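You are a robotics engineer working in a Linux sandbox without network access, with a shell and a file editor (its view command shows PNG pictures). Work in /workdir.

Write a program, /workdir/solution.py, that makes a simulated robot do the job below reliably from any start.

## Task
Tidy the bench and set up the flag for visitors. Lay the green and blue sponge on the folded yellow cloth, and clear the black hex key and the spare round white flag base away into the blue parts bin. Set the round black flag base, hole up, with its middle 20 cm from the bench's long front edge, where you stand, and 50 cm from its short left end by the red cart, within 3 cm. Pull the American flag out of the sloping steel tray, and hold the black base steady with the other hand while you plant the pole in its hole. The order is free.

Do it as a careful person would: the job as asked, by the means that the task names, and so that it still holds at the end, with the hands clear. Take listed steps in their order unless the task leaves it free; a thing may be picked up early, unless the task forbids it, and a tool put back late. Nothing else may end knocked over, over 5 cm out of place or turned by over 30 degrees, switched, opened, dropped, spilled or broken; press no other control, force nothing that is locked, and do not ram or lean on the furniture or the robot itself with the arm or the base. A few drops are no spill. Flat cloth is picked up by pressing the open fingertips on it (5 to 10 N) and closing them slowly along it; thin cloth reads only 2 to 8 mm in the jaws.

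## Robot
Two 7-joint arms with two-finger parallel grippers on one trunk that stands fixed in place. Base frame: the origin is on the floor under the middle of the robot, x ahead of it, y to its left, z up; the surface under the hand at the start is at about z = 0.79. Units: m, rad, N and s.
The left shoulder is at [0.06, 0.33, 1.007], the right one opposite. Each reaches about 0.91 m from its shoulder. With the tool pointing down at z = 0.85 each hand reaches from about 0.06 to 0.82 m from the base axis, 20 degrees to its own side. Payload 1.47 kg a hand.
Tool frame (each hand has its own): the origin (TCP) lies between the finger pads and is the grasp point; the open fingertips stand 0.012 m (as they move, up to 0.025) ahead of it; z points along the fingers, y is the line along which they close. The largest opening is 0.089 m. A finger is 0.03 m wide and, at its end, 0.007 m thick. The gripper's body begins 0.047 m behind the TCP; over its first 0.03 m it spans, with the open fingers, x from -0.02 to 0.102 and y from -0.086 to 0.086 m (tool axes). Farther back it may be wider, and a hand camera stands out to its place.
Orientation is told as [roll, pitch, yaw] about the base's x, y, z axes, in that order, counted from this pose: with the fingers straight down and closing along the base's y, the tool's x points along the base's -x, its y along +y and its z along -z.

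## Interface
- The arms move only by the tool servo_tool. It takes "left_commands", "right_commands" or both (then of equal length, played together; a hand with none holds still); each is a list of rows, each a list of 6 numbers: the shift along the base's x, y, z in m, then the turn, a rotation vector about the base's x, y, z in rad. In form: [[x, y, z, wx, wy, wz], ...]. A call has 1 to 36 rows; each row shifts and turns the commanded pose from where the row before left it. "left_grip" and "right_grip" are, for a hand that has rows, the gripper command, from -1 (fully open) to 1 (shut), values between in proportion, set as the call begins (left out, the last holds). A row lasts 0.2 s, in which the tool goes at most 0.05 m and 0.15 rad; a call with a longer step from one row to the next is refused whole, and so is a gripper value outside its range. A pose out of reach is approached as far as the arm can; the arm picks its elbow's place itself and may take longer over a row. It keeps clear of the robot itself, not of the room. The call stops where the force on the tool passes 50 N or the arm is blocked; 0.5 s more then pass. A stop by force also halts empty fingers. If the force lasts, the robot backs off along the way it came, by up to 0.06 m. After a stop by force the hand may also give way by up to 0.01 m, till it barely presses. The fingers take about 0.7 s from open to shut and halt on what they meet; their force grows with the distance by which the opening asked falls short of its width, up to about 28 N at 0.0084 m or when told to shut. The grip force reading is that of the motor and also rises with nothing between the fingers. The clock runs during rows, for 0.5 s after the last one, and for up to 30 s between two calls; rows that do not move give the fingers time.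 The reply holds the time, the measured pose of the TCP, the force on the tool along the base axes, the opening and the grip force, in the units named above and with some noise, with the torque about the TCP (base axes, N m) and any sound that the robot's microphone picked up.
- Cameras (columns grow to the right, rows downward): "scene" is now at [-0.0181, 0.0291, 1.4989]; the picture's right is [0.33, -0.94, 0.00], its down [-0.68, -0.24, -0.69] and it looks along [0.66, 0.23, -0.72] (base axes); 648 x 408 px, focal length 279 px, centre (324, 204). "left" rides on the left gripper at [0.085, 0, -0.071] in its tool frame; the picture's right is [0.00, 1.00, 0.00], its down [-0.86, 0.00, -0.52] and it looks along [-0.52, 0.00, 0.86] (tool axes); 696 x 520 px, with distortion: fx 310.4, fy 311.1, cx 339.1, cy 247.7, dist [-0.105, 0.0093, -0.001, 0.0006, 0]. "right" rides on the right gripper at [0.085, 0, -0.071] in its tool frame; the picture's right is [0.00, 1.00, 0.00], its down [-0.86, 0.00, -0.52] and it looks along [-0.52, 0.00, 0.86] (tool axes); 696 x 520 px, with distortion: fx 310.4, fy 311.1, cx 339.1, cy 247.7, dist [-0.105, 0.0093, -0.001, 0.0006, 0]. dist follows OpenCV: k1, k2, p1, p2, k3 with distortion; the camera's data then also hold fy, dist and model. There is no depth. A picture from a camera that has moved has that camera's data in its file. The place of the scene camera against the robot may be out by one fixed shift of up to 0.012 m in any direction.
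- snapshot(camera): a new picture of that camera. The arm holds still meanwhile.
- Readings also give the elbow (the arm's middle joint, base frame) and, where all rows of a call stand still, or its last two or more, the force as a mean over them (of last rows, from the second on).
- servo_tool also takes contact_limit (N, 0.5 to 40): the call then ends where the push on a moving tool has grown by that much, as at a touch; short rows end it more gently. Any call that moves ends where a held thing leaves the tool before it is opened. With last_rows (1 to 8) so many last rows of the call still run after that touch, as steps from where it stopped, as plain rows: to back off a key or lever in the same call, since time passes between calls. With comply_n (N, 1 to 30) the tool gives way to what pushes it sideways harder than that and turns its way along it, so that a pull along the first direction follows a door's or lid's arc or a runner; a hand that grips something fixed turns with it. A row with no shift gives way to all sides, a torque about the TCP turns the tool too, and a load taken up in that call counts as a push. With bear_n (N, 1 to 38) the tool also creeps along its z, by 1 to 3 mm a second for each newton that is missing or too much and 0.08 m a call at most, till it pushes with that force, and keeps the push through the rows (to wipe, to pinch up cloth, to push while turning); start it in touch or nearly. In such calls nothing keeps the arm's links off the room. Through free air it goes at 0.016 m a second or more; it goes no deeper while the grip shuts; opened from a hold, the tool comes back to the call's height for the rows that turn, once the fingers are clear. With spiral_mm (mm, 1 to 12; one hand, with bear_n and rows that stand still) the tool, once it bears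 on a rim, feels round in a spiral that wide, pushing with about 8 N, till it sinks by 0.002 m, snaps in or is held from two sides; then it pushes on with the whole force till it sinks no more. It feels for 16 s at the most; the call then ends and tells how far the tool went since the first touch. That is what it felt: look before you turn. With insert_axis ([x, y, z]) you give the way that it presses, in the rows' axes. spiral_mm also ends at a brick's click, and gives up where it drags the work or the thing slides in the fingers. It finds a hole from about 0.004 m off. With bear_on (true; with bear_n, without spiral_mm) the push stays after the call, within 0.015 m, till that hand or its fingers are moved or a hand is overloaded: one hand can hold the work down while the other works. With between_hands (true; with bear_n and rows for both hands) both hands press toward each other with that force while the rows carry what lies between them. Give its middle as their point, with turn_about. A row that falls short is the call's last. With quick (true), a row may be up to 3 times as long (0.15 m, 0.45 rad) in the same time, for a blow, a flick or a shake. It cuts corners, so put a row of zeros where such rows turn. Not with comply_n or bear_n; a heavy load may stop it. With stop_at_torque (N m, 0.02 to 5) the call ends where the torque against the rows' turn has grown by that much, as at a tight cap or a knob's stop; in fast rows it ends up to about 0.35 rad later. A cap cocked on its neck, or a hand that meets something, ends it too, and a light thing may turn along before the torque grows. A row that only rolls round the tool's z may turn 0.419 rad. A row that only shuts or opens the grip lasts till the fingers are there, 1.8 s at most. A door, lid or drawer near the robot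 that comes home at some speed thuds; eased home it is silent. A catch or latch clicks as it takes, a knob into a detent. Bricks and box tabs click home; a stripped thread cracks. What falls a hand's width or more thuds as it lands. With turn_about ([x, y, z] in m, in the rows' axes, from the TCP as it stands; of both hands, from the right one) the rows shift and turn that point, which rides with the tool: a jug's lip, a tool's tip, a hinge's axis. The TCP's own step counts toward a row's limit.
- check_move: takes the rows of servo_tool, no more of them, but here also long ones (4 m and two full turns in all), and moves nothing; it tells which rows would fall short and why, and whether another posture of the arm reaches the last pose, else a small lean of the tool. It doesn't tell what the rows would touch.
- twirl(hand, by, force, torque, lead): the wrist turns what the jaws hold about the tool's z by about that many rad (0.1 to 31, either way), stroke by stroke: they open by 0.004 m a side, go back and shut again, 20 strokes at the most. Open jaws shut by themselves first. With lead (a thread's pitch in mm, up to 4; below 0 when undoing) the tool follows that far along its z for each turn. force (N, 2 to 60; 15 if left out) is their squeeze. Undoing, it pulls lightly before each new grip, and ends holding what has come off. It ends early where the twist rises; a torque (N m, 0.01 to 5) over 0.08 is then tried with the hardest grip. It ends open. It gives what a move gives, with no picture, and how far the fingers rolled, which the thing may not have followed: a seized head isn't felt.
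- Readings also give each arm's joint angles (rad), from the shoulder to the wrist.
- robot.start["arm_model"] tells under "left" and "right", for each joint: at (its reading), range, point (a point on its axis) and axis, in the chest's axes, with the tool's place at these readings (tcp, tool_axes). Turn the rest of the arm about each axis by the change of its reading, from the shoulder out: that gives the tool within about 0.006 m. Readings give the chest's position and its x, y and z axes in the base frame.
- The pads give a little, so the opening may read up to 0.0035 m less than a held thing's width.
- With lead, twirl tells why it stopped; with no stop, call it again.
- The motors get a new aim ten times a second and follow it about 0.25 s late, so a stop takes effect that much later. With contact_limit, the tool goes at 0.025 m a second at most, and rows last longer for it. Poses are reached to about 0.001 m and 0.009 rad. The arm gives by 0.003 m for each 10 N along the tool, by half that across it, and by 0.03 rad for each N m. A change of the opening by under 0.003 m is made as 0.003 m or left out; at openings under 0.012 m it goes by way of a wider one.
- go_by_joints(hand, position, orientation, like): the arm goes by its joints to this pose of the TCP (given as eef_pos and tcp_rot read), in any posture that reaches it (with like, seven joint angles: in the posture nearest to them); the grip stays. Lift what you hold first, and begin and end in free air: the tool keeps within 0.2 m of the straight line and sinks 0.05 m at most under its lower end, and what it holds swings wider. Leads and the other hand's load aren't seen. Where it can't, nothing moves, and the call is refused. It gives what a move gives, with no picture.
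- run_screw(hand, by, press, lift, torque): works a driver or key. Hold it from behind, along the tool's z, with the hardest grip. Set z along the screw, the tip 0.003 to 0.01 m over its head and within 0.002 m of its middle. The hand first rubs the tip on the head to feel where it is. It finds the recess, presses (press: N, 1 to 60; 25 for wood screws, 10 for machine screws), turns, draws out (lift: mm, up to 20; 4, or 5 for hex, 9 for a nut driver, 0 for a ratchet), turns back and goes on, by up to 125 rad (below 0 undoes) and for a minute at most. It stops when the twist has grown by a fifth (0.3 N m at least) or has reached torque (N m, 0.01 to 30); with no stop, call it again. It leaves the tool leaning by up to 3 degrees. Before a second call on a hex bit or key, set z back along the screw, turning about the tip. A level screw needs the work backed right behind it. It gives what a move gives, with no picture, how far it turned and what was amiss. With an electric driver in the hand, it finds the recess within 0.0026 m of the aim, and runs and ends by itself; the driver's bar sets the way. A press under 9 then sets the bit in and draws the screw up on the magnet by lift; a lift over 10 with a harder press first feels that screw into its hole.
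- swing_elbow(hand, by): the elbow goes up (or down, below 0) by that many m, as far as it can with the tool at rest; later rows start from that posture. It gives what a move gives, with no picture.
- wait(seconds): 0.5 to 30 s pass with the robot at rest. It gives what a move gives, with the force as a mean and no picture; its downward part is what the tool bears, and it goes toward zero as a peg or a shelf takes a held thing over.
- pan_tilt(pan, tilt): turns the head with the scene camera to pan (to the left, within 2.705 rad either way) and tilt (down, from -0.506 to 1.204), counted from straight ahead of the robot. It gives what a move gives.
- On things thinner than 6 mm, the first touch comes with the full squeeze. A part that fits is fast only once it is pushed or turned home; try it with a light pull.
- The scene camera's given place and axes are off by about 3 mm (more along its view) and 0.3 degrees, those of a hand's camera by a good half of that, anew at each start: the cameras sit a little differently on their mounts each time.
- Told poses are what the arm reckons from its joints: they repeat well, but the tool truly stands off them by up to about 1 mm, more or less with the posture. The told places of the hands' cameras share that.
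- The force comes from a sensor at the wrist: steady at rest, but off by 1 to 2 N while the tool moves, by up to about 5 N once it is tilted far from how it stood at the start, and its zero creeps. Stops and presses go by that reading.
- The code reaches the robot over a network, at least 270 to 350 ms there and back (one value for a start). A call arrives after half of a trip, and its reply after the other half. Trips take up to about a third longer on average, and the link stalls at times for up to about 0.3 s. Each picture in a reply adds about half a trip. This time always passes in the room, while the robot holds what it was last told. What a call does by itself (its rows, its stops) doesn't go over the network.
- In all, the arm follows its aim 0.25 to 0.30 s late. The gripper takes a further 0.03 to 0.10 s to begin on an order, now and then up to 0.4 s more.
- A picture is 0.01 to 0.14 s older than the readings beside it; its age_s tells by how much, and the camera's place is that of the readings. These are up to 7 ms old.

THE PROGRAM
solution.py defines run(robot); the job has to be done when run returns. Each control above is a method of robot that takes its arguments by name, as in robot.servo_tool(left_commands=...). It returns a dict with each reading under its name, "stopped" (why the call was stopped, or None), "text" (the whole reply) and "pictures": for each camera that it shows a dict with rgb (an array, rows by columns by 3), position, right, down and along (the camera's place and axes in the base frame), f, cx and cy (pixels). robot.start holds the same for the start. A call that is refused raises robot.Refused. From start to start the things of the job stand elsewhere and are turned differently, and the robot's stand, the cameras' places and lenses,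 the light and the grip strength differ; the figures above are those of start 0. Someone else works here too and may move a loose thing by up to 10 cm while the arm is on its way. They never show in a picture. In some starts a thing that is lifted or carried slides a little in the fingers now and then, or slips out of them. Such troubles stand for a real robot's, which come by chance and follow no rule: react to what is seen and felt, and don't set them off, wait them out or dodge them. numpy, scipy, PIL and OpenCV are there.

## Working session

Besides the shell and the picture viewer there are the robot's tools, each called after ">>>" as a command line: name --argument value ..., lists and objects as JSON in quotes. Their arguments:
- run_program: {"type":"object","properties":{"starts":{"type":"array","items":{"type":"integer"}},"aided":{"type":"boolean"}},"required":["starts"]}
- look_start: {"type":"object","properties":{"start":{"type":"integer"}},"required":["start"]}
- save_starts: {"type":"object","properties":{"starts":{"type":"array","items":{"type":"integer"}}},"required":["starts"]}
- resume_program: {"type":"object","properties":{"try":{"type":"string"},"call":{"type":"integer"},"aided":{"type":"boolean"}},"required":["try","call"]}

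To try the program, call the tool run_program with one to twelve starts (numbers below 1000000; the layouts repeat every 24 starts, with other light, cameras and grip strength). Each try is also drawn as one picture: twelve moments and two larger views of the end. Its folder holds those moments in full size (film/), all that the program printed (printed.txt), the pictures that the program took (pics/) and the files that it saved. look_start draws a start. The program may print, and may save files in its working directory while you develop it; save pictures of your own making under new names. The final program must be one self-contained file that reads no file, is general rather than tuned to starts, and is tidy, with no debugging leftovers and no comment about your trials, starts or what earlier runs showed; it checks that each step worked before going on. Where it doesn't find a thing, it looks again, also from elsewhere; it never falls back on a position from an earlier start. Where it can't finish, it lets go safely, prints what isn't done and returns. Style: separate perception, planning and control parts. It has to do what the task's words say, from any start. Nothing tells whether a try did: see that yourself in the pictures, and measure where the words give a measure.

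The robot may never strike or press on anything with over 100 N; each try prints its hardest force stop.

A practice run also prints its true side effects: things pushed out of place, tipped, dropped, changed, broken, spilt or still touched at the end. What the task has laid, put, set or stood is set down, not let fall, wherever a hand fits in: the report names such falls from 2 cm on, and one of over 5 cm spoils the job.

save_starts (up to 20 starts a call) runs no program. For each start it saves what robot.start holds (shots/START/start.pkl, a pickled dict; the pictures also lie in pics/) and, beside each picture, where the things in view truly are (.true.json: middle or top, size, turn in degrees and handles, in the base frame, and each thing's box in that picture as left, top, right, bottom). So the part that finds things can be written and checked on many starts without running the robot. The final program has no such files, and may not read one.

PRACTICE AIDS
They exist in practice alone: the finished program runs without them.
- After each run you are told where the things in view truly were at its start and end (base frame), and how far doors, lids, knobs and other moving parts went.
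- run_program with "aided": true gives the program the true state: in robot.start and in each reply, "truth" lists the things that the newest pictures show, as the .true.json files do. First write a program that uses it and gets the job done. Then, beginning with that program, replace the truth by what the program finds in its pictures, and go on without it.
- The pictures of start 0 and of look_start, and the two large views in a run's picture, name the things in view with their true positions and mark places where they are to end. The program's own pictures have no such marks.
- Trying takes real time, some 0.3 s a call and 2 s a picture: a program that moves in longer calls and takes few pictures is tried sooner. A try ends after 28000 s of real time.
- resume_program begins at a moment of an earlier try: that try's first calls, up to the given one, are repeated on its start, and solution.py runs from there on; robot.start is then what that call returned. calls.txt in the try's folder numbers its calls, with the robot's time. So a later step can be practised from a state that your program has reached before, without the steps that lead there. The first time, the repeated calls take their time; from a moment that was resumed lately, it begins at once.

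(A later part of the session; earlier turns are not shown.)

```bash
cd /workdir; sed -n 470,500p src/p2_perception.py; sed -n 690,791p src/p2_perception.py; awk '/^\[(11[2-9]|120)\]/' runs/081_start402/log.txt | cut -c1-200 | grep -v "servo\|go_by"; cat dev/pic.py; grep -h "rate white" runs/07[89]_*/log.txt runs/081_*/log.txt | awk '{printf "%.2f\n",$NF}' | sort -n | head -20 | tr '\n' ' '
```

```text
        crest = (thin > 0.12) & (thin >= cv2.dilate(thin, square(3)) * 0.97)
        layer = np.where(sheet.clear, layer, np.nan)
        centres = sheet.points[crest & sheet.clear & within(area, sheet.points) & on_top(bench, sheet.points, 0.005)]
        if not len(centres):
            return None
        centres = centres[np.unique(np.round(centres / 0.002), axis=0, return_index=True)[1], :2]
        centres = centres[np.argsort(-sheet.read(thin, centres))[:2500]]
        leads = []
        for yaw, form in itertools.product(np.radians(np.arange(0, 360, 4)), (1, -1)):
            scores = self.score(sheet, layer, centres, yaw, form)
            leads.append((scores.max(), *centres[np.argmax(scores)], yaw, form))
        found = []
        for _, x, y, yaw, form in sorted(leads, reverse=True)[:5]:
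            state, _ = climb(lambda s, f=form: self.score(sheet, layer, s[:2], s[2], f, 0.6),
                             (x, y, yaw), (0.002, 0.002, 0.03), 2)
            quality = float(self.score(sheet, layer, state[:2], state[2], form))
            found.append(Place(np.r_[state[:2], z], state[2], quality, form))
        return max(found, key=lambda place: place.quality)

    def rate(self, view, bench, place):
        sheet, layer = self.layer(view, around(place.point, 0.0), place.point[2])
        centres = place.to_base(box((0,), np.linspace(-0.006, 0.006, 13), (0,)))[:, :2]
        ridges = np.vstack([self.ridges(sheet, np.where(sheet.clear, layer, np.nan), centres, place.yaw + slant,
                                        place.form)[:, :10] for slant in (-0.05, 0, 0.05)])
        if np.isfinite(ridges).sum(1).max() < 3:
            return None
        return float(mean_seen(np.clip(ridges / 0.1, -0.5, 1), 3).max())


def plane_through(a, b, c):
    normal = unit(np.cross(b - a, c - a))
    "bin": ColouredFinder(is_blue, bin_votes, {None: BIN_AS_SEEN}, 0.004, np.arange(24) * np.pi / 12, 0.72),
    "cloth": ColouredFinder(is_yellow, cloth_votes, {None: PARTS["cloth"]}, 0.003, np.arange(6) * np.pi / 12, 0.65),
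    "block": ColouredFinder(is_wood, plain_votes(is_wood), {None: PARTS["block"][:1]}, 0.002, (-0.2, 0, 0.2), 0.45),
    "scale": ColouredFinder(is_slate, plain_votes(is_slate), {None: PARTS["scale"]}, 0.012, (-0.15, 0, 0.15), 0.68),
    "sponge": ColouredFinder(is_sponge, sponge_votes, {form: [block(form)] for form in SPONGE_FORMS},
                             0.0012, np.arange(12) * np.pi / 12, 0.8),
    "white": DiscFinder(whiteness, 0.4, 0.7),
    "black": DiscFinder(darkness, 0.14, 0.6),
    "key": KeyFinder()}


def best_of(places):
    return max(filter(None, places), key=lambda place: place.quality, default=None)


class Scene:
    """What is known of the bench and of the things on it."""

    def __init__(self, bench):
        self.bench = bench
        self.places = {}
        self.flag_solids = [bench.to_base(OVER_TRAY)]
        self.tray = [half_spaces(bench.to_base(part)) for part in TRAY]
        self.surrounds = [half_spaces(bench.to_base(part)) for part in SURROUNDS]
        self.trunk = [half_spaces(part) for part in TRUNK]

    def goal(self):
        return self.bench.to_base((*GOAL_ON_BENCH, 0))

    def upright_in_tray(self):
        """A pole that stands square on the tray's upper end: where to begin looking for the flag."""
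        return Pole(np.array(TRAY_TOP_CORNER), unit(TRAY_NORMAL), np.array(TRAY_FLY)).out_of(
            self.bench.point, turn(UP * self.bench.yaw))

    def normal_under(self, point):
        """Which way the surface faces that a point lies on or over: the tray's or the bench's."""
        x, _, z = self.bench.to_local(point)
        return turn(UP * self.bench.yaw) @ unit(TRAY_NORMAL) if x > TRAY[0][0, 0] and z > 0.08 else UP

    def lies_on(self, support, point, margin=0.0):
        if support not in self.places:
            return False
        size = {"cloth": CLOTH, "bin": BIN}[support]
        return bool(np.all(np.abs(self.places[support].to_local(point)[:2]) < np.array(size[:2]) / 2 - margin))

    def is_home(self, name, neatly=False):
        """Whether a thing lies where the job wants it."""
        point = self.places[name].point
        if HOMES[name] is None:
            return np.linalg.norm((point - self.goal())[:2]) < 0.019
        margin = 0.03 + 0.012 * neatly if name == "sponge" else 0.005
        return self.lies_on(HOMES[name], point, margin) and not self.on_edge(name)

    def is_planted(self, pole):
        """Whether a pole stands upright at the goal, as it only can in the base."""
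        return pole.axis[2] > 0.985 and np.linalg.norm((pole.tip - self.goal())[:2]) < 0.025

    def on_edge(self, name):
        return name == "sponge" and self.places[name].form != SPONGE

    def green_side(self, view):
        """The level direction in which the green face of a sponge on edge looks."""
        place = self.places["sponge"]
        sheet = Sheet.level(view, around(place.point, 0.06), place.point[2] + place.form[2], 0.0015)
        near = sheet.clear & sheet.outline([place.to_base(block(np.add(place.form, (0, 0.01, 0))))])
        across = place.to_local(sheet.points)[..., 1]
        green, blue = (np.mean([0, *across[near & colour(sheet)]]) for colour in (is_green, is_blue))
        return heading(place.yaw + np.copysign(np.pi / 2, green - blue))

    def things(self, without=(), margin=0.0):
        return [half_spaces(part) for name, place in self.places.items() if name not in without
                for part in parts_of(name, place, margin)]

    def solids(self, without=()):
        flag = [] if "flag" in without else [half_spaces(part) for part in self.flag_solids]
        return self.tray + self.surrounds + self.trunk * ("trunk" not in without) + self.things(without) + flag

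    def masked(self, name, view):
        """The view without the furniture and the other things, which could hide this one or be taken for it."""
        harmless = (name, "cloth", "key") + ("bin",) * (name == "white")
        return view.behind(self.tray + self.surrounds + self.things(harmless, 0.005))

    def find_in(self, name, view, area):
        """A sighting in one view; where that falls on the cloth or the bin, one at that height."""
        finder, view = FINDERS[name], self.masked(name, view)
        place = finder.find(view, self.bench, area, BENCH_Z)
        for support, heights in SUPPORTS.items() if place and name in HOMES else ():
            points = [view.cast(place.point, BENCH_Z + height) for height in heights]
            if self.lies_on(support, points[0]):
                return best_of(finder.find(view, self.bench, around(point, 0.05), point[2]) for point in points)
        return place

    def find(self, name, views, area=None):
        """The best sighting of a thing in these views, or None."""
        place = best_of(self.find_in(name, view, work_area(self.bench) if area is None else area) for view in views)
        return place if place and place.quality >= FINDERS[name].least_quality else None

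    def is_gone(self, name, view):
        """Whether the view shows that a thing is no longer where it was."""
        rating = FINDERS[name].rate(self.masked(name, view), self.bench, self.places[name])
        dev_log("rate", name, rating)  #DEV
        return rating is not None and rating < FINDERS[name].least_rating
[112] set down at 0.0096
[116]    snap left
[116] hanging False
[116] rate bin 0.874185908821788
[116] seen white [0.3517 0.0703 0.794 ] yaw 0 q 0.82 None err [-2.3  1.3] tyaw -28.0 tilt 13
[118]    snap left
[118] pole line rival 0.0101 0.048 0.42 seen 0.115 off -0.0182 slope 0.0
[120]    snap left
[120] pole line rival 0.0046 0.0381 0.33 seen 0.115 off -0.0111 slope -0.001
[120] pole in tray [0.7279 0.3015 0.9475] [0.0013 0.2578 0.9662] centre [0.7281 0.3374 1.0818] truth ([0.728, 0.332, 1.081], 15) [0.468, 0.078, 0.797]
[120] PLAN pole left  cost 2.58 [0.726  0.3216 1.0533] z [ 0.19  0.52 -0.83] x [-0.17 -0.82 -0.55] back [-0.0193 -0.0526  0.042 ] q [ 0.33  0.61 -0.05  0.95 -0.56  1.55 -1.51]
# views from a run's saved pictures, with the hand's pose taken from the camera's
import sys,json,pickle,glob
sys.path.insert(0,'/workdir'); sys.path.insert(0,'/workdir/dev')
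import numpy as np
from PIL import Image
import solution as S; from solution import *
from fake import job_for
def load(path):
    d=json.load(open(path[:-4]+'.json')); d['rgb']=np.array(Image.open(path).convert('RGB')); return d
def tool_pose(d):
    cam=np.array([d['right'],d['down'],d['along']]).T
    local=np.array([[0,1,0],[-0.857,0,-0.515],[-0.515,0,0.857]]).T
    u,_,vt=np.linalg.svd(cam@local.T); axes=u@vt
    return np.array(d['position'])-axes@CAMERA_AT,axes
def view_of(job,path,opening=0.05):
    d=load(path); side=path[:-4].split('_')[-1]
    own=carry(np.vstack([finger_spheres(opening),palm_spheres(opening)[:-2]]),*tool_pose(d))+(0,0,0,0.003)
    return job.balanced(View(d,own,job.gains[side]))
0.00 0.00 0.00 0.33 0.46 0.51 0.60 0.61 0.62 0.62 0.62 0.67 0.67 0.68 0.69 0.69 0.69 0.70 0.70 0.70 
```

```bash
cd /workdir; wc -l src/*; grep -n "def inspect" -A70 src/p5_job.py
```

```text
   243 src/p1_shapes.py
   791 src/p2_perception.py
   707 src/p3_planning.py
   160 src/p4_control.py
   922 src/p5_job.py
  2823 total
891:    def inspect(self):
892-        """Looks at the cloth and the bin once more; what is no longer there is to be done again."""
893-        for name in ("sponge", "white"):
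894-            side = name not in self.undone and self.aim(self.scene.places[name].point, SIDES)
895-            if side:
896-                view = self.view(side)
897-                self.review_supports(view)
898-                if self.scene.is_gone(name, view) or not self.scene.is_home(name):
899-                    del self.scene.places[name]
900-                    self.undone[name] = "it did not stay in its place"
901-
902-    def work(self):
903-        self.survey()
904-        try:
905-            self.attempt(("sponge", "key", "black", "key", "white", "sponge", "key", "black", "flag"))
906-            self.inspect()
907-            self.attempt(("sponge", "white"))
908-        finally:
909-            self.make_safe()
910-
911-
912-def run(robot):
913-    job = Job(robot)
914-    try:
915-        job.work()
916-    except Exception as trouble:
917-        dev_trace(trouble)  #DEV
918-        print(f"Stopped: {trouble}.")
919-    for name, why in job.undone.items():
920-        print(f"Not done: {TASKS[name]} ({why}).")
921-    if not job.undone:
922-        print("The bench is tidy and the flag stands.")
```

```bash
cd /workdir; cat dev/pic.py; cat dev/ed.py; cat dev/build.py
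```

```text
# views from a run's saved pictures, with the hand's pose taken from the camera's
import sys,json,pickle,glob
sys.path.insert(0,'/workdir'); sys.path.insert(0,'/workdir/dev')
import numpy as np
from PIL import Image
import solution as S; from solution import *
from fake import job_for
def load(path):
    d=json.load(open(path[:-4]+'.json')); d['rgb']=np.array(Image.open(path).convert('RGB')); return d
def tool_pose(d):
    cam=np.array([d['right'],d['down'],d['along']]).T
    local=np.array([[0,1,0],[-0.857,0,-0.515],[-0.515,0,0.857]]).T
    u,_,vt=np.linalg.svd(cam@local.T); axes=u@vt
    return np.array(d['position'])-axes@CAMERA_AT,axes
def view_of(job,path,opening=0.05):
    d=load(path); side=path[:-4].split('_')[-1]
    own=carry(np.vstack([finger_spheres(opening),palm_spheres(opening)[:-2]]),*tool_pose(d))+(0,0,0,0.003)
    return job.balanced(View(d,own,job.gains[side]))
P1,P2,P3,P4,P5=['/workdir/src/'+n for n in ('p1_shapes.py','p2_perception.py','p3_planning.py','p4_control.py','p5_job.py')]
def sub(p,a,b):
    s=open(p).read(); assert s.count(a)==1,(p,s.count(a),a); open(p,'w').write(s.replace(a,b))
def between(p,a,b,new):
    s=open(p).read(); assert s.count(a)==1,(p,s.count(a),a); i=s.index(a); j=s.index(b,i+1) if b else len(s); open(p,'w').write(s[:i]+new+s[j:])
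import sys,glob,re
final='final' in sys.argv
parts=[open(f).read().rstrip('\n')+'\n' for f in sorted(glob.glob('/workdir/src/p*.py'))]
if final:
    s='\n\n'.join(parts); s=''.join(l for l in s.splitlines(True) if not l.rstrip().endswith('#DEV'))
else:
    s='\n\n'.join(parts[:1]+[open('/workdir/dev/devlog.py').read()]+parts[1:])
    for a in sys.argv[1:]:
        if a.endswith('.py'): s+='\n\n'+open(a).read()
compile(s,'solution.py','exec'); open('/workdir/solution.py','w').write(s); print(len(s.splitlines()),'lines')
```

```bash
cd /workdir; sed -n 1,470p src/p5_job.py
```

```text
# ======================================================================================
# The job
# ======================================================================================

WORDS = {"sponge": "the sponge", "cloth": "the cloth", "bin": "the parts bin", "key": "the hex key",
         "white": "the white base", "black": "the black base", "flag": "the flag"}
TASKS = {"sponge": "laying the sponge on the cloth", "key": "putting the hex key in the bin",
         "white": "putting the white base in the bin", "black": "setting the black base in its place",
         "flag": "planting the flag"}
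RESTS_ON = {"sponge": ("cloth",), "key": (), "white": ("key",), "black": (), "flag": ()}
LOOKOUTS = [(0.42, -0.68, 0), (0.28, -0.28, 0), (0.22, -0.58, 0), (0.50, -0.42, 0), (0.38, -0.10, 0), (0.15, -0.85, 0)]
FLAG_LOOKOUTS = [(*GOAL_ON_BENCH, 0), *LOOKOUTS, (0.48, -0.14, TRAY_HEIGHT)]
SIDES_TO_LOOK_FROM = (ALL_ROUND, (0.9, 1.4), (-0.9, -1.4))
TOWARD_TRAY = [("left", bearing) for bearing in (-0.75, -0.1, 0.35, -1.05, -0.4, 0.6, 1.2)]
TOWARD_STRIPES = (-0.9, 0.9, -1.9, 1.9, 0.0, np.pi, -1.4, 1.4)
TOWARD_BASE = [("left", -0.9), ("right", 1.3), ("right", 0.9), ("left", -0.5), ("left", -1.4), ("right", 1.8)]


def other(side):
    return SIDES[1 - SIDES.index(side)]


class Worker:
    """Looking and getting about."""

    def __init__(self, robot):
        self.body = Body(robot)
        self.scene = None
        self.start = robot.start
        self.gains = {camera: View(picture, self.body.in_the_way(camera)).gains(in_front)
                      for camera, picture in self.start["pictures"].items()}
        self.failed, self.trusted = [], {}
        self.passed = {side: [] for side in SIDES}

    def free_hands(self):
        return [side for side in SIDES if self.body.holds[side] is None]

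    def balanced(self, view):
        return view.balance(lambda points: on_top(self.scene.bench, points, 0.01), self.scene.tray)

    def view(self, camera, picture=None):
        """A view of the bench, without what the robot and its load hide."""
        picture = picture or self.body.picture(camera)
        view = View(picture, self.body.in_the_way(camera), self.gains[camera])
        hold = self.body.holds[camera]
        if hold:
            margin = 0.003 if isinstance(hold, Pole) else 0.008
            view.hide(carry(hold.spheres(), *self.body.pose(camera)) + (0, 0, 0, margin))
        return self.balanced(view)

    def room(self, side, without=(), alone=False):
        spheres = np.zeros((0, 4)) if alone else self.body.spheres(other(side)) + (0, 0, 0, 0.005)
        return Room(self.scene.solids(without), spheres)

    def stances(self, side, hand, room, options, **how):
        """The options that can be taken, the best first; those like a failed one count as worse."""
        options = [replace(o, cost=o.cost + 1.5 * sum(o.is_like(f) for f in self.failed)) for o in options]
        return settle(self.body.arms[side], hand, room, options, **how)

    def travel(self, side, joints):
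        """Takes an arm to a posture by a free way, which is planned anew if the arm strays from it."""
        body, arm = self.body, self.body.arms[side]
        for _ in range(3):
            points, axes = arm.pose(np.array([body.joints(side), joints]))
            if (np.abs(joints - body.joints(side)).max() < 0.2 and np.linalg.norm(points[0] - points[1]) < 0.002
                    and np.abs(axes[0] - axes[1]).max() < 0.01):
                return
            path = find_path(arm, body.hand(side), self.room(side), body.joints(side), joints, self.passed[side][-8:])
            if path is None:
                raise NoWay(f"there is no free way for the {side} arm")
            self.passed[side] += path[:-1]
            if body.follow(side, path):
                return
            dev_log("ASTRAY", body.joints(side), path)  #DEV
        raise Mishap(f"the {side} arm did not get where it was sent")

    def rise(self, side):
        """Takes a hand that is down at the bench up into free air."""
        point, axes = self.body.pose(side)
        height = BENCH_Z + 0.14 - point[2]
        if height > 0.015:
            way = way_up(self.body.hand(side), self.room(side), point, axes, height)
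            self.body.shift(side, way, step=0.005, limit=6)

    def park(self, side):
        self.travel(side, parking_joints(self.body.arms[side]))

    def make_room(self, side):
        """Parks the other arm. Where this one is in its way, this one goes first."""
        try:
            self.park(other(side))
        except NoWay:
            self.park(side)
            self.park(other(side))

    def approach(self, side, stance):
        """Takes an arm to the end of the way back from a stance, which counts as failed if it can't."""
        try:
            self.travel(side, stance.joints)
        except NoWay:
            self.failed.append(stance)
            raise

    def go_to(self, side, stance, opening):
        """Brings a hand, so far open, near a stance; the other one makes room."""
        self.make_room(side)
        self.body.grip(side, opening)
        self.approach(side, stance)

    def aim(self, target, sides, bearings=ALL_ROUND, pitches=(-8, 10, 30, 50), distance=0.36, alone=True):
        """Brings one of the hands' cameras to bear on a point, as a rule with the other arm out of the way.
        Tells which, or None if none can."""
        choices = []
        for side in sides:
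            options = viewing_options(target, distance, bearings, pitches, self.room(side, ("flag",), True))
            choices += [(stance.cost + 0.15 * np.abs(stance.joints - self.body.joints(side)).max(), side, stance)
                        for stance in self.stances(side, self.body.hand(side), self.room(side, alone=alone), options)]
        for _, side, stance in sorted(choices, key=lambda choice: choice[0])[:3]:
            with suppress(NoWay):
                if alone:
                    self.make_room(side)
                self.approach(side, stance)
                return side
            dev_log("AIM NO WAY", side)  #DEV
        return None

    def notice(self, names, views, area=None):
        """Updates the places of those of the things that the views show, and names them."""
        seen = []
        for name in FINDERS:
            if name in names:
                place = self.scene.find(name, views, area)
                dev_seen(self, name, place)  #DEV
                if place:
                    self.scene.places[name] = place
                    seen.append(name)
        return seen

    def review_supports(self, view):
        """Updates the places of the cloth and the bin, if a view shows them whole or shows them gone."""
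        for name in SUPPORTS.keys() & self.scene.places.keys():
            place = self.scene.find(name, [view], around(self.scene.places[name].point, 0.17))
            if place and (place.quality > 0.9 or self.scene.is_gone(name, view)):
                dev_seen(self, name, place)  #DEV
                self.scene.places[name] = place

    def search(self, name, near=None):
        """Looks for a thing near a point, then all over the bench and from several sides."""
        self.scene.places.pop(name, None)
        targets = ([] if near is None else [near]) + [self.scene.bench.to_base(spot) for spot in LOOKOUTS]
        for bearings, target in itertools.product(SIDES_TO_LOOK_FROM, targets):
            side = self.aim(target, self.free_hands(), bearings)
            if side:
                view = self.view(side)
                self.review_supports(view)
                if self.notice([name], [view]):
                    return
        raise Mishap(f"{WORDS[name]} was not found")

    def seems_gone(self, name, view):
        return not self.trusted.get(name) and self.scene.is_gone(name, view)

    def find_again(self, name, view):
        """Finds a thing that seemed to be gone. If it has not moved, it isn't taken for gone the next time."""
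        before = self.scene.places[name]
        if not self.notice([name], [view]):
            self.search(name, before.point)
        self.trusted[name] = self.scene.places[name].distance(before) < 0.01

    def bench_from(self, pictures):
        return find_bench([View(picture, self.body.in_the_way(camera), self.gains[camera]).balance(in_front)
                           for camera, picture in pictures.items()])

    def survey(self):
        """Finds the bench and what is on it."""
        pictures = {side: self.start["pictures"][side] for side in SIDES}
        bench = self.bench_from(pictures)
        for pan in (0.5, 0.1, 0.9):
            if bench is None:
                self.body.call("pan_tilt", pan=pan, tilt=0.95)
                bench = self.bench_from({camera: self.body.picture(camera) for camera in ("scene", *SIDES)})
        if bench is None:
            raise Mishap("the bench was not found")
        self.scene = Scene(bench)
        dev_bench(self)  #DEV
        self.notice(FINDERS, [self.view(side, picture) for side, picture in pictures.items()])
        for side in sorted(SIDES, key=lambda s: -abs(self.body.pose(s)[0][1])):
            self.park(side)
        for spot in LOOKOUTS[:2]:
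            missing = [name for name in FINDERS if name not in self.scene.places]
            side = missing and self.aim(bench.to_base(spot), SIDES)
            if side:
                self.notice(missing, [self.view(side)])


class Tidier(Worker):
    """Taking things and setting them down."""

    def targets(self, name):
        """The places, each with its cost, at which a thing may end."""
        home = self.scene.places[HOMES[name]]
        if name == "sponge":
            return turned_every_way(spots_near(home.point + UP * CLOTH[2], 0.015, 0.5))
        return spots_in_bin(name, home)

    def free_spots(self, name):
        return clear_spots(self.scene.bench, self.room("left", (name,), True), self.scene.goal())

    def settings(self, side, hold, targets, joints):
        """The stances that set a load down at the targets; those far from the posture `joints` count as worse."""
        hand = Hand(jaws_for(hold.name, hold.place).release, hold.spheres())
        room = self.room(side, (hold.name, *RESTS_ON[hold.name]), True)
        return sorted((replace(setting, cost=setting.cost + 0.2 * np.abs(setting.working_joints - joints).max())
                       for setting in self.stances(side, hand, room, hold.setting_options(targets))),
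                      key=lambda setting: setting.cost)

    def choose(self, name, targets):
        """The cost, the hand and the grasp with which a thing is best brought to one of the targets."""
        place = self.scene.places[name]
        hand, options = Hand(jaws_for(name, place).meet), grasp_options(name, place)
        plans = []
        for side in self.free_hands():
            grasps = self.stances(side, hand, self.room(side, (name,), True), options, thorough=True)
            for grasp in distinct(grasps)[:24]:
                if plans and grasp.cost + 0.3 > min(plan[0] for plan in plans):
                    break
                hold = Hold(name, place, grasp.point, grasp.axes)
                settings = self.settings(side, hold, targets, grasp.working_joints)
                if settings:
                    plans.append((grasp.cost + settings[0].cost, side, grasp))
        return min(plans, key=lambda plan: plan[0], default=None)

    def plan_move(self, name, may_relay):
        """The hand and the grasp for a thing, and whether it goes by way of a free spot; None if there are none."""
        direct = None if may_relay and self.scene.on_edge(name) else self.choose(name, self.targets(name))
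        if may_relay and (direct is None or direct[0] > 5.5):
            relay = self.choose(name, self.free_spots(name))
            if relay and (direct is None or relay[0] + 2 < direct[0]):
                return *relay[1:], True
        return direct and (*direct[1:], False)

    def check_place(self, side, name, stance):
        """Looks at the thing that a stance is meant for. Gives the stance, corrected, or None if it has moved."""
        planned, view = self.scene.places[name], self.view(side)
        if self.notice([name], [view], around(planned.point, 0.05 if name == "sponge" else 0.03)):
            return follow_thing(name, stance, planned, self.scene.places[name])
        if not self.seems_gone(name, view):
            return stance
        self.find_again(name, view)
        return None

    def descend(self, side, name, grasp):
        """Brings the open fingers down round a thing, for a thin one not quite. False if they meet something."""
        self.body.glide(side, grasp.point + grasp.back, grasp.axes)
        return self.body.glide(side, grasp.point + UP * 0.005 * (name in THIN), step=0.004, limit=4)

    def close_on(self, side, name, grasp):
        """Shuts the fingers, for a thin thing right down on what it lies on. Tells whether they hold it."""
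        body, jaws = self.body, jaws_for(name, self.scene.places.get(name))
        if name in THIN:
            body.glide(side, grasp.point - UP * 0.005, step=0.001, limit=3)
            body.shift(side, -UP * 0.0007)
        body.grip(side, jaws.squeeze)
        if name == "sponge" and body.reading(side, "grip_force") < 8:
            body.grip(side, 0.7 * jaws.squeeze)
        if name in THIN and body.grips(side) and body.reading(side, "grip_force") < 12:
            body.grip(side, 0.013)
            body.shift(side, UP * 0.001)
            body.grip(side, jaws.squeeze)
        if body.grips(side) and body.width(side) < jaws.widest:
            return True
        body.grip(side, jaws.meet)
        return False

    def take(self, side, name, grasp):
        """Picks a thing up. False if it is no longer where the grasp was planned."""
        body = self.body
        self.go_to(side, grasp, jaws_for(name, self.scene.places[name]).meet)
        grasp = self.check_place(side, name, grasp)
        if grasp is None:
            return False
        if (self.descend(side, name, grasp) and not self.seems_gone(name, self.view(side))
                and self.close_on(side, name, grasp)):
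            body.holds[side] = Hold(name, self.scene.places.pop(name), *body.pose(side), body.width(side))
            self.trusted[name] = False
            body.shift(side, grasp.back * 0.012 / grasp.back[2], step=0.004)
            body.check_seat(side)
            return True
        self.failed.append(grasp)
        body.glide(side, grasp.point + grasp.back)
        self.find_again(name, self.view(side))
        return False

    def best_hand(self, name, opening, options):
        """The free hand that takes one of the stances at a thing best, and that stance; or twice None."""
        choices = [(side, stance) for side in self.free_hands()
                   for stance in self.stances(side, Hand(opening), self.room(side, (name,), True), options)[:1]]
        return min(choices, key=lambda choice: choice[1].cost, default=(None, None))

    def sponge_pushes(self, awkward):
        """The stances that tip a sponge on edge over, or else those that draw an awkward one toward the front."""
        place, bench, room = self.scene.places["sponge"], self.scene.bench, self.room("left", ("sponge",), True)
        side = self.scene.on_edge("sponge") and self.aim(place.point, self.free_hands())
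        options = toppling_options(place, self.scene.green_side(self.view(side)), bench, room) if side else []
        return sponge_drag_options(place, bench, room) if awkward and not options else options

    def push_sponge(self, options):
        """Sets the shut fingertips down on the sponge or beside it, and moves them along. False if no hand can."""
        side, stance = self.best_hand("sponge", 0.0, options)
        if side is None:
            return False
        dev_plan("drag", side, stance)  #DEV
        self.failed.append(stance)
        self.go_to(side, stance, 0.0)
        if self.body.glide(side, stance.point + UP * 0.018, step=0.004, limit=4):
            self.body.glide(side, stance.point - UP * 0.006, step=0.001, limit=3.5)
            self.body.shift(side, stance.target, step=0.004, limit=8)
        self.body.glide(side, stance.point + stance.back, step=0.005, limit=6)
        return True

    def carry(self, side, targets):
        """Takes what a hand holds to over one of the targets, low above the bench where it can. Tells the setting."""
        body, arm, hold = self.body, self.body.arms[side], self.body.holds[side]
        settings = self.settings(side, hold, targets, body.joints(side))
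        if not settings:
            raise Mishap(f"there is no room to set {WORDS[hold.name]} down")
        self.park(other(side))
        room, floor = self.room(side), hold.point[2] - hold.place.point[2] + BENCH_Z
        for setting in distinct(settings)[:6] if body.pose(side)[0][2] < floor + 0.145 else ():
            route = setting.cost < settings[0].cost + 1.5 and low_route(
                arm, body.hand(side), room, self.scene.bench, body.pose(side), setting, floor)
            dev_log("route", route and np.round((route[0][:, 2] - floor) * 100).astype(int))  #DEV
            if route and can_follow(arm, self.room(side, ("trunk",)), body.joints(side), *route):
                dev_plan(hold.name + " low", side, setting)  #DEV
                if body.carry_along(side, *route):
                    dev_log("arrived at", body.joints(side).round(2))  #DEV
                    return setting
                break
        dev_plan(hold.name + " HIGH", side, settings[0])  #DEV
        self.rise(side)
        self.approach(side, settings[0])
        return settings[0]

    def lower(self, side, setting):
        """Lowers what a hand holds till it rests, and lets go. False if it meets something on the way."""
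        body, hold = self.body, self.body.holds[side]
        above = np.r_[setting.point[:2], body.pose(side)[0][2]]
        body.glide(side, above, setting.axes)
        if body.glide(side, setting.point + UP * 0.025, step=0.004, limit=4):
            body.glide(side, setting.point - UP * 0.006, step=0.0015, limit=2.5)
        dev_log("set down at", round(body.pose(side)[0][2] - setting.point[2], 4))  #DEV
        if body.pose(side)[0][2] > setting.point[2] + 0.021:
            self.failed.append(setting)
            body.glide(side, above, step=0.008)
            return False
        body.let_go(side, jaws_for(hold.name, hold.place).release)
        body.shift(side, UP * 0.03, step=0.01)
        body.glide(side, setting.point + setting.back)
        return True

    def hold_again(self, side, hold, view):
        """Grips the sponge again if it has come up with the open hand, its foam caught on a finger."""
        point = self.body.pose(side)[0]
        place = hold.name == "sponge" and FINDERS["sponge"].find(
            view, self.scene.bench, around(point, 0.06), (point - hold.point + hold.place.point)[2])
        dev_log("hanging", place and round(place.quality, 2))  #DEV
        if place and place.quality > 0.55:
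            self.body.grip(side, 0.8 * hold.place.form[1])
            self.body.holds[side] = hold if self.body.grips(side) else None
        return self.body.holds[side] is not None

    def put(self, side, relay):
        """Sets down what a hand holds, and looks where it lies: where it belongs,
        or on a free spot if it is to go by way of one or if the cloth or the bin isn't as it was."""
        hold = self.body.holds[side]
        name, home = hold.name, None if relay else HOMES[hold.name]
        for _ in range(4):
            setting = self.carry(side, self.free_spots(name) if relay else self.targets(name))
            view = home and self.view(side)
            if not (home and self.scene.is_gone(home, view)) and self.lower(side, setting):
                view = self.view(side)
                if not self.hold_again(side, hold, view):
                    return self.check_setting(view, hold, setting.target, home)
            elif home:
                self.review_supports(view)
                self.put(side, relay=True)
                return self.search(home, setting.target.point)
        raise Mishap(f"{WORDS[name]} could not be set down")

    def check_setting(self, view, hold, target, home):
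        """Finds a thing that was just let go. Low in the bin it may be out of sight."""
        stayed = home is None or not self.scene.is_gone(home, view)
        if not stayed:
            self.search(home, target.point)
        if stayed and self.notice([hold.name], [view], around(target.point, 0.06)):
            return
        if stayed and home == "bin":
            self.scene.places[hold.name] = replace(target, form=hold.place.form)
        else:
            self.search(hold.name, target.point)

    def clear_hands(self):
        """After a mishap: sets down what is held and raises the hands off the bench."""
        for side in SIDES:
            while isinstance(self.body.holds[side], Hold):
                with suppress(Slip):
                    self.put(side, relay=True)
            if self.body.holds[side] is None and self.body.width(side) < 0.01:
                self.body.grip(side, 0.02)
            self.rise(side)

    def bring(self, name, anew=False):
        """Brings a thing to where it belongs, even if it is moved or slips. If it fell there, it is set down anew."""
        last_seen, relays, dead_ends = None, 0, 0
        for tries in range(12):
            for needed in filter(None, (HOMES[name], name)):
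                if needed not in self.scene.places:
                    self.search(needed, last_seen)
            home = self.scene.is_home(name)
            wanted = anew or not self.scene.is_home(name, neatly=tries < 3)
            plan = wanted and self.plan_move(name, relays < 2 and not home)
            if home and not plan:
                return
            awkward = not home and (not plan or plan[1].cost > 4 and tries < 4)
            pushed = name == "sponge" and self.push_sponge(self.sponge_pushes(awkward))
            if pushed or not plan:
                dead_ends += not pushed
                if dead_ends > 1:
                    raise Mishap(f"no hand can get at {WORDS[name]}")
                self.search(name, self.scene.places[name].point)
                continue
            (side, grasp, relay), anew = plan, False
            dev_plan(name, side, grasp, relay)  #DEV
            try:
                if self.take(side, name, grasp):
                    relays += relay
                    self.put(side, relay)
            except Mishap as mishap:
                print(f"With {WORDS[name]}: {mishap}.")
                last_seen, anew = np.r_[self.body.pose(side)[0][:2], BENCH_Z], isinstance(mishap, Slip)
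                self.failed.append(grasp)
                self.clear_hands()
        raise Mishap("too many tries failed")


class Planter(Tidier):
    """Taking the flag with the left hand, and planting it while the right one holds the base."""

    def __init__(self, robot):
        super().__init__(robot)
        self.flag_left_tray = False
        self.planted = None
        self.skews = 0

    def park(self, side):
        if isinstance(self.body.holds[side], Pole):
            for stance in self.stances(side, self.body.hand(side), self.room(side, alone=True),
                                       waiting_options(self.body.arms[side]), near=self.body.joints(side))[:1]:
                return self.travel(side, stance.joints)
        return super().park(side)

    def targets(self, name):
        """The black base goes to its goal, or a little aside where that leaves the hands more room to plant."""
        if name != "black":
            return super().targets(name)
        spots = []
        for spot, cost in spots_near(self.scene.goal(), 0.014, 0.8, 8):
            plan = self.plan_planting(*usual_hold(), Place(spot))
            spots.append((spot, cost + (plan[0] if plan else 10)))
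        least = min(cost for _, cost in spots)
```

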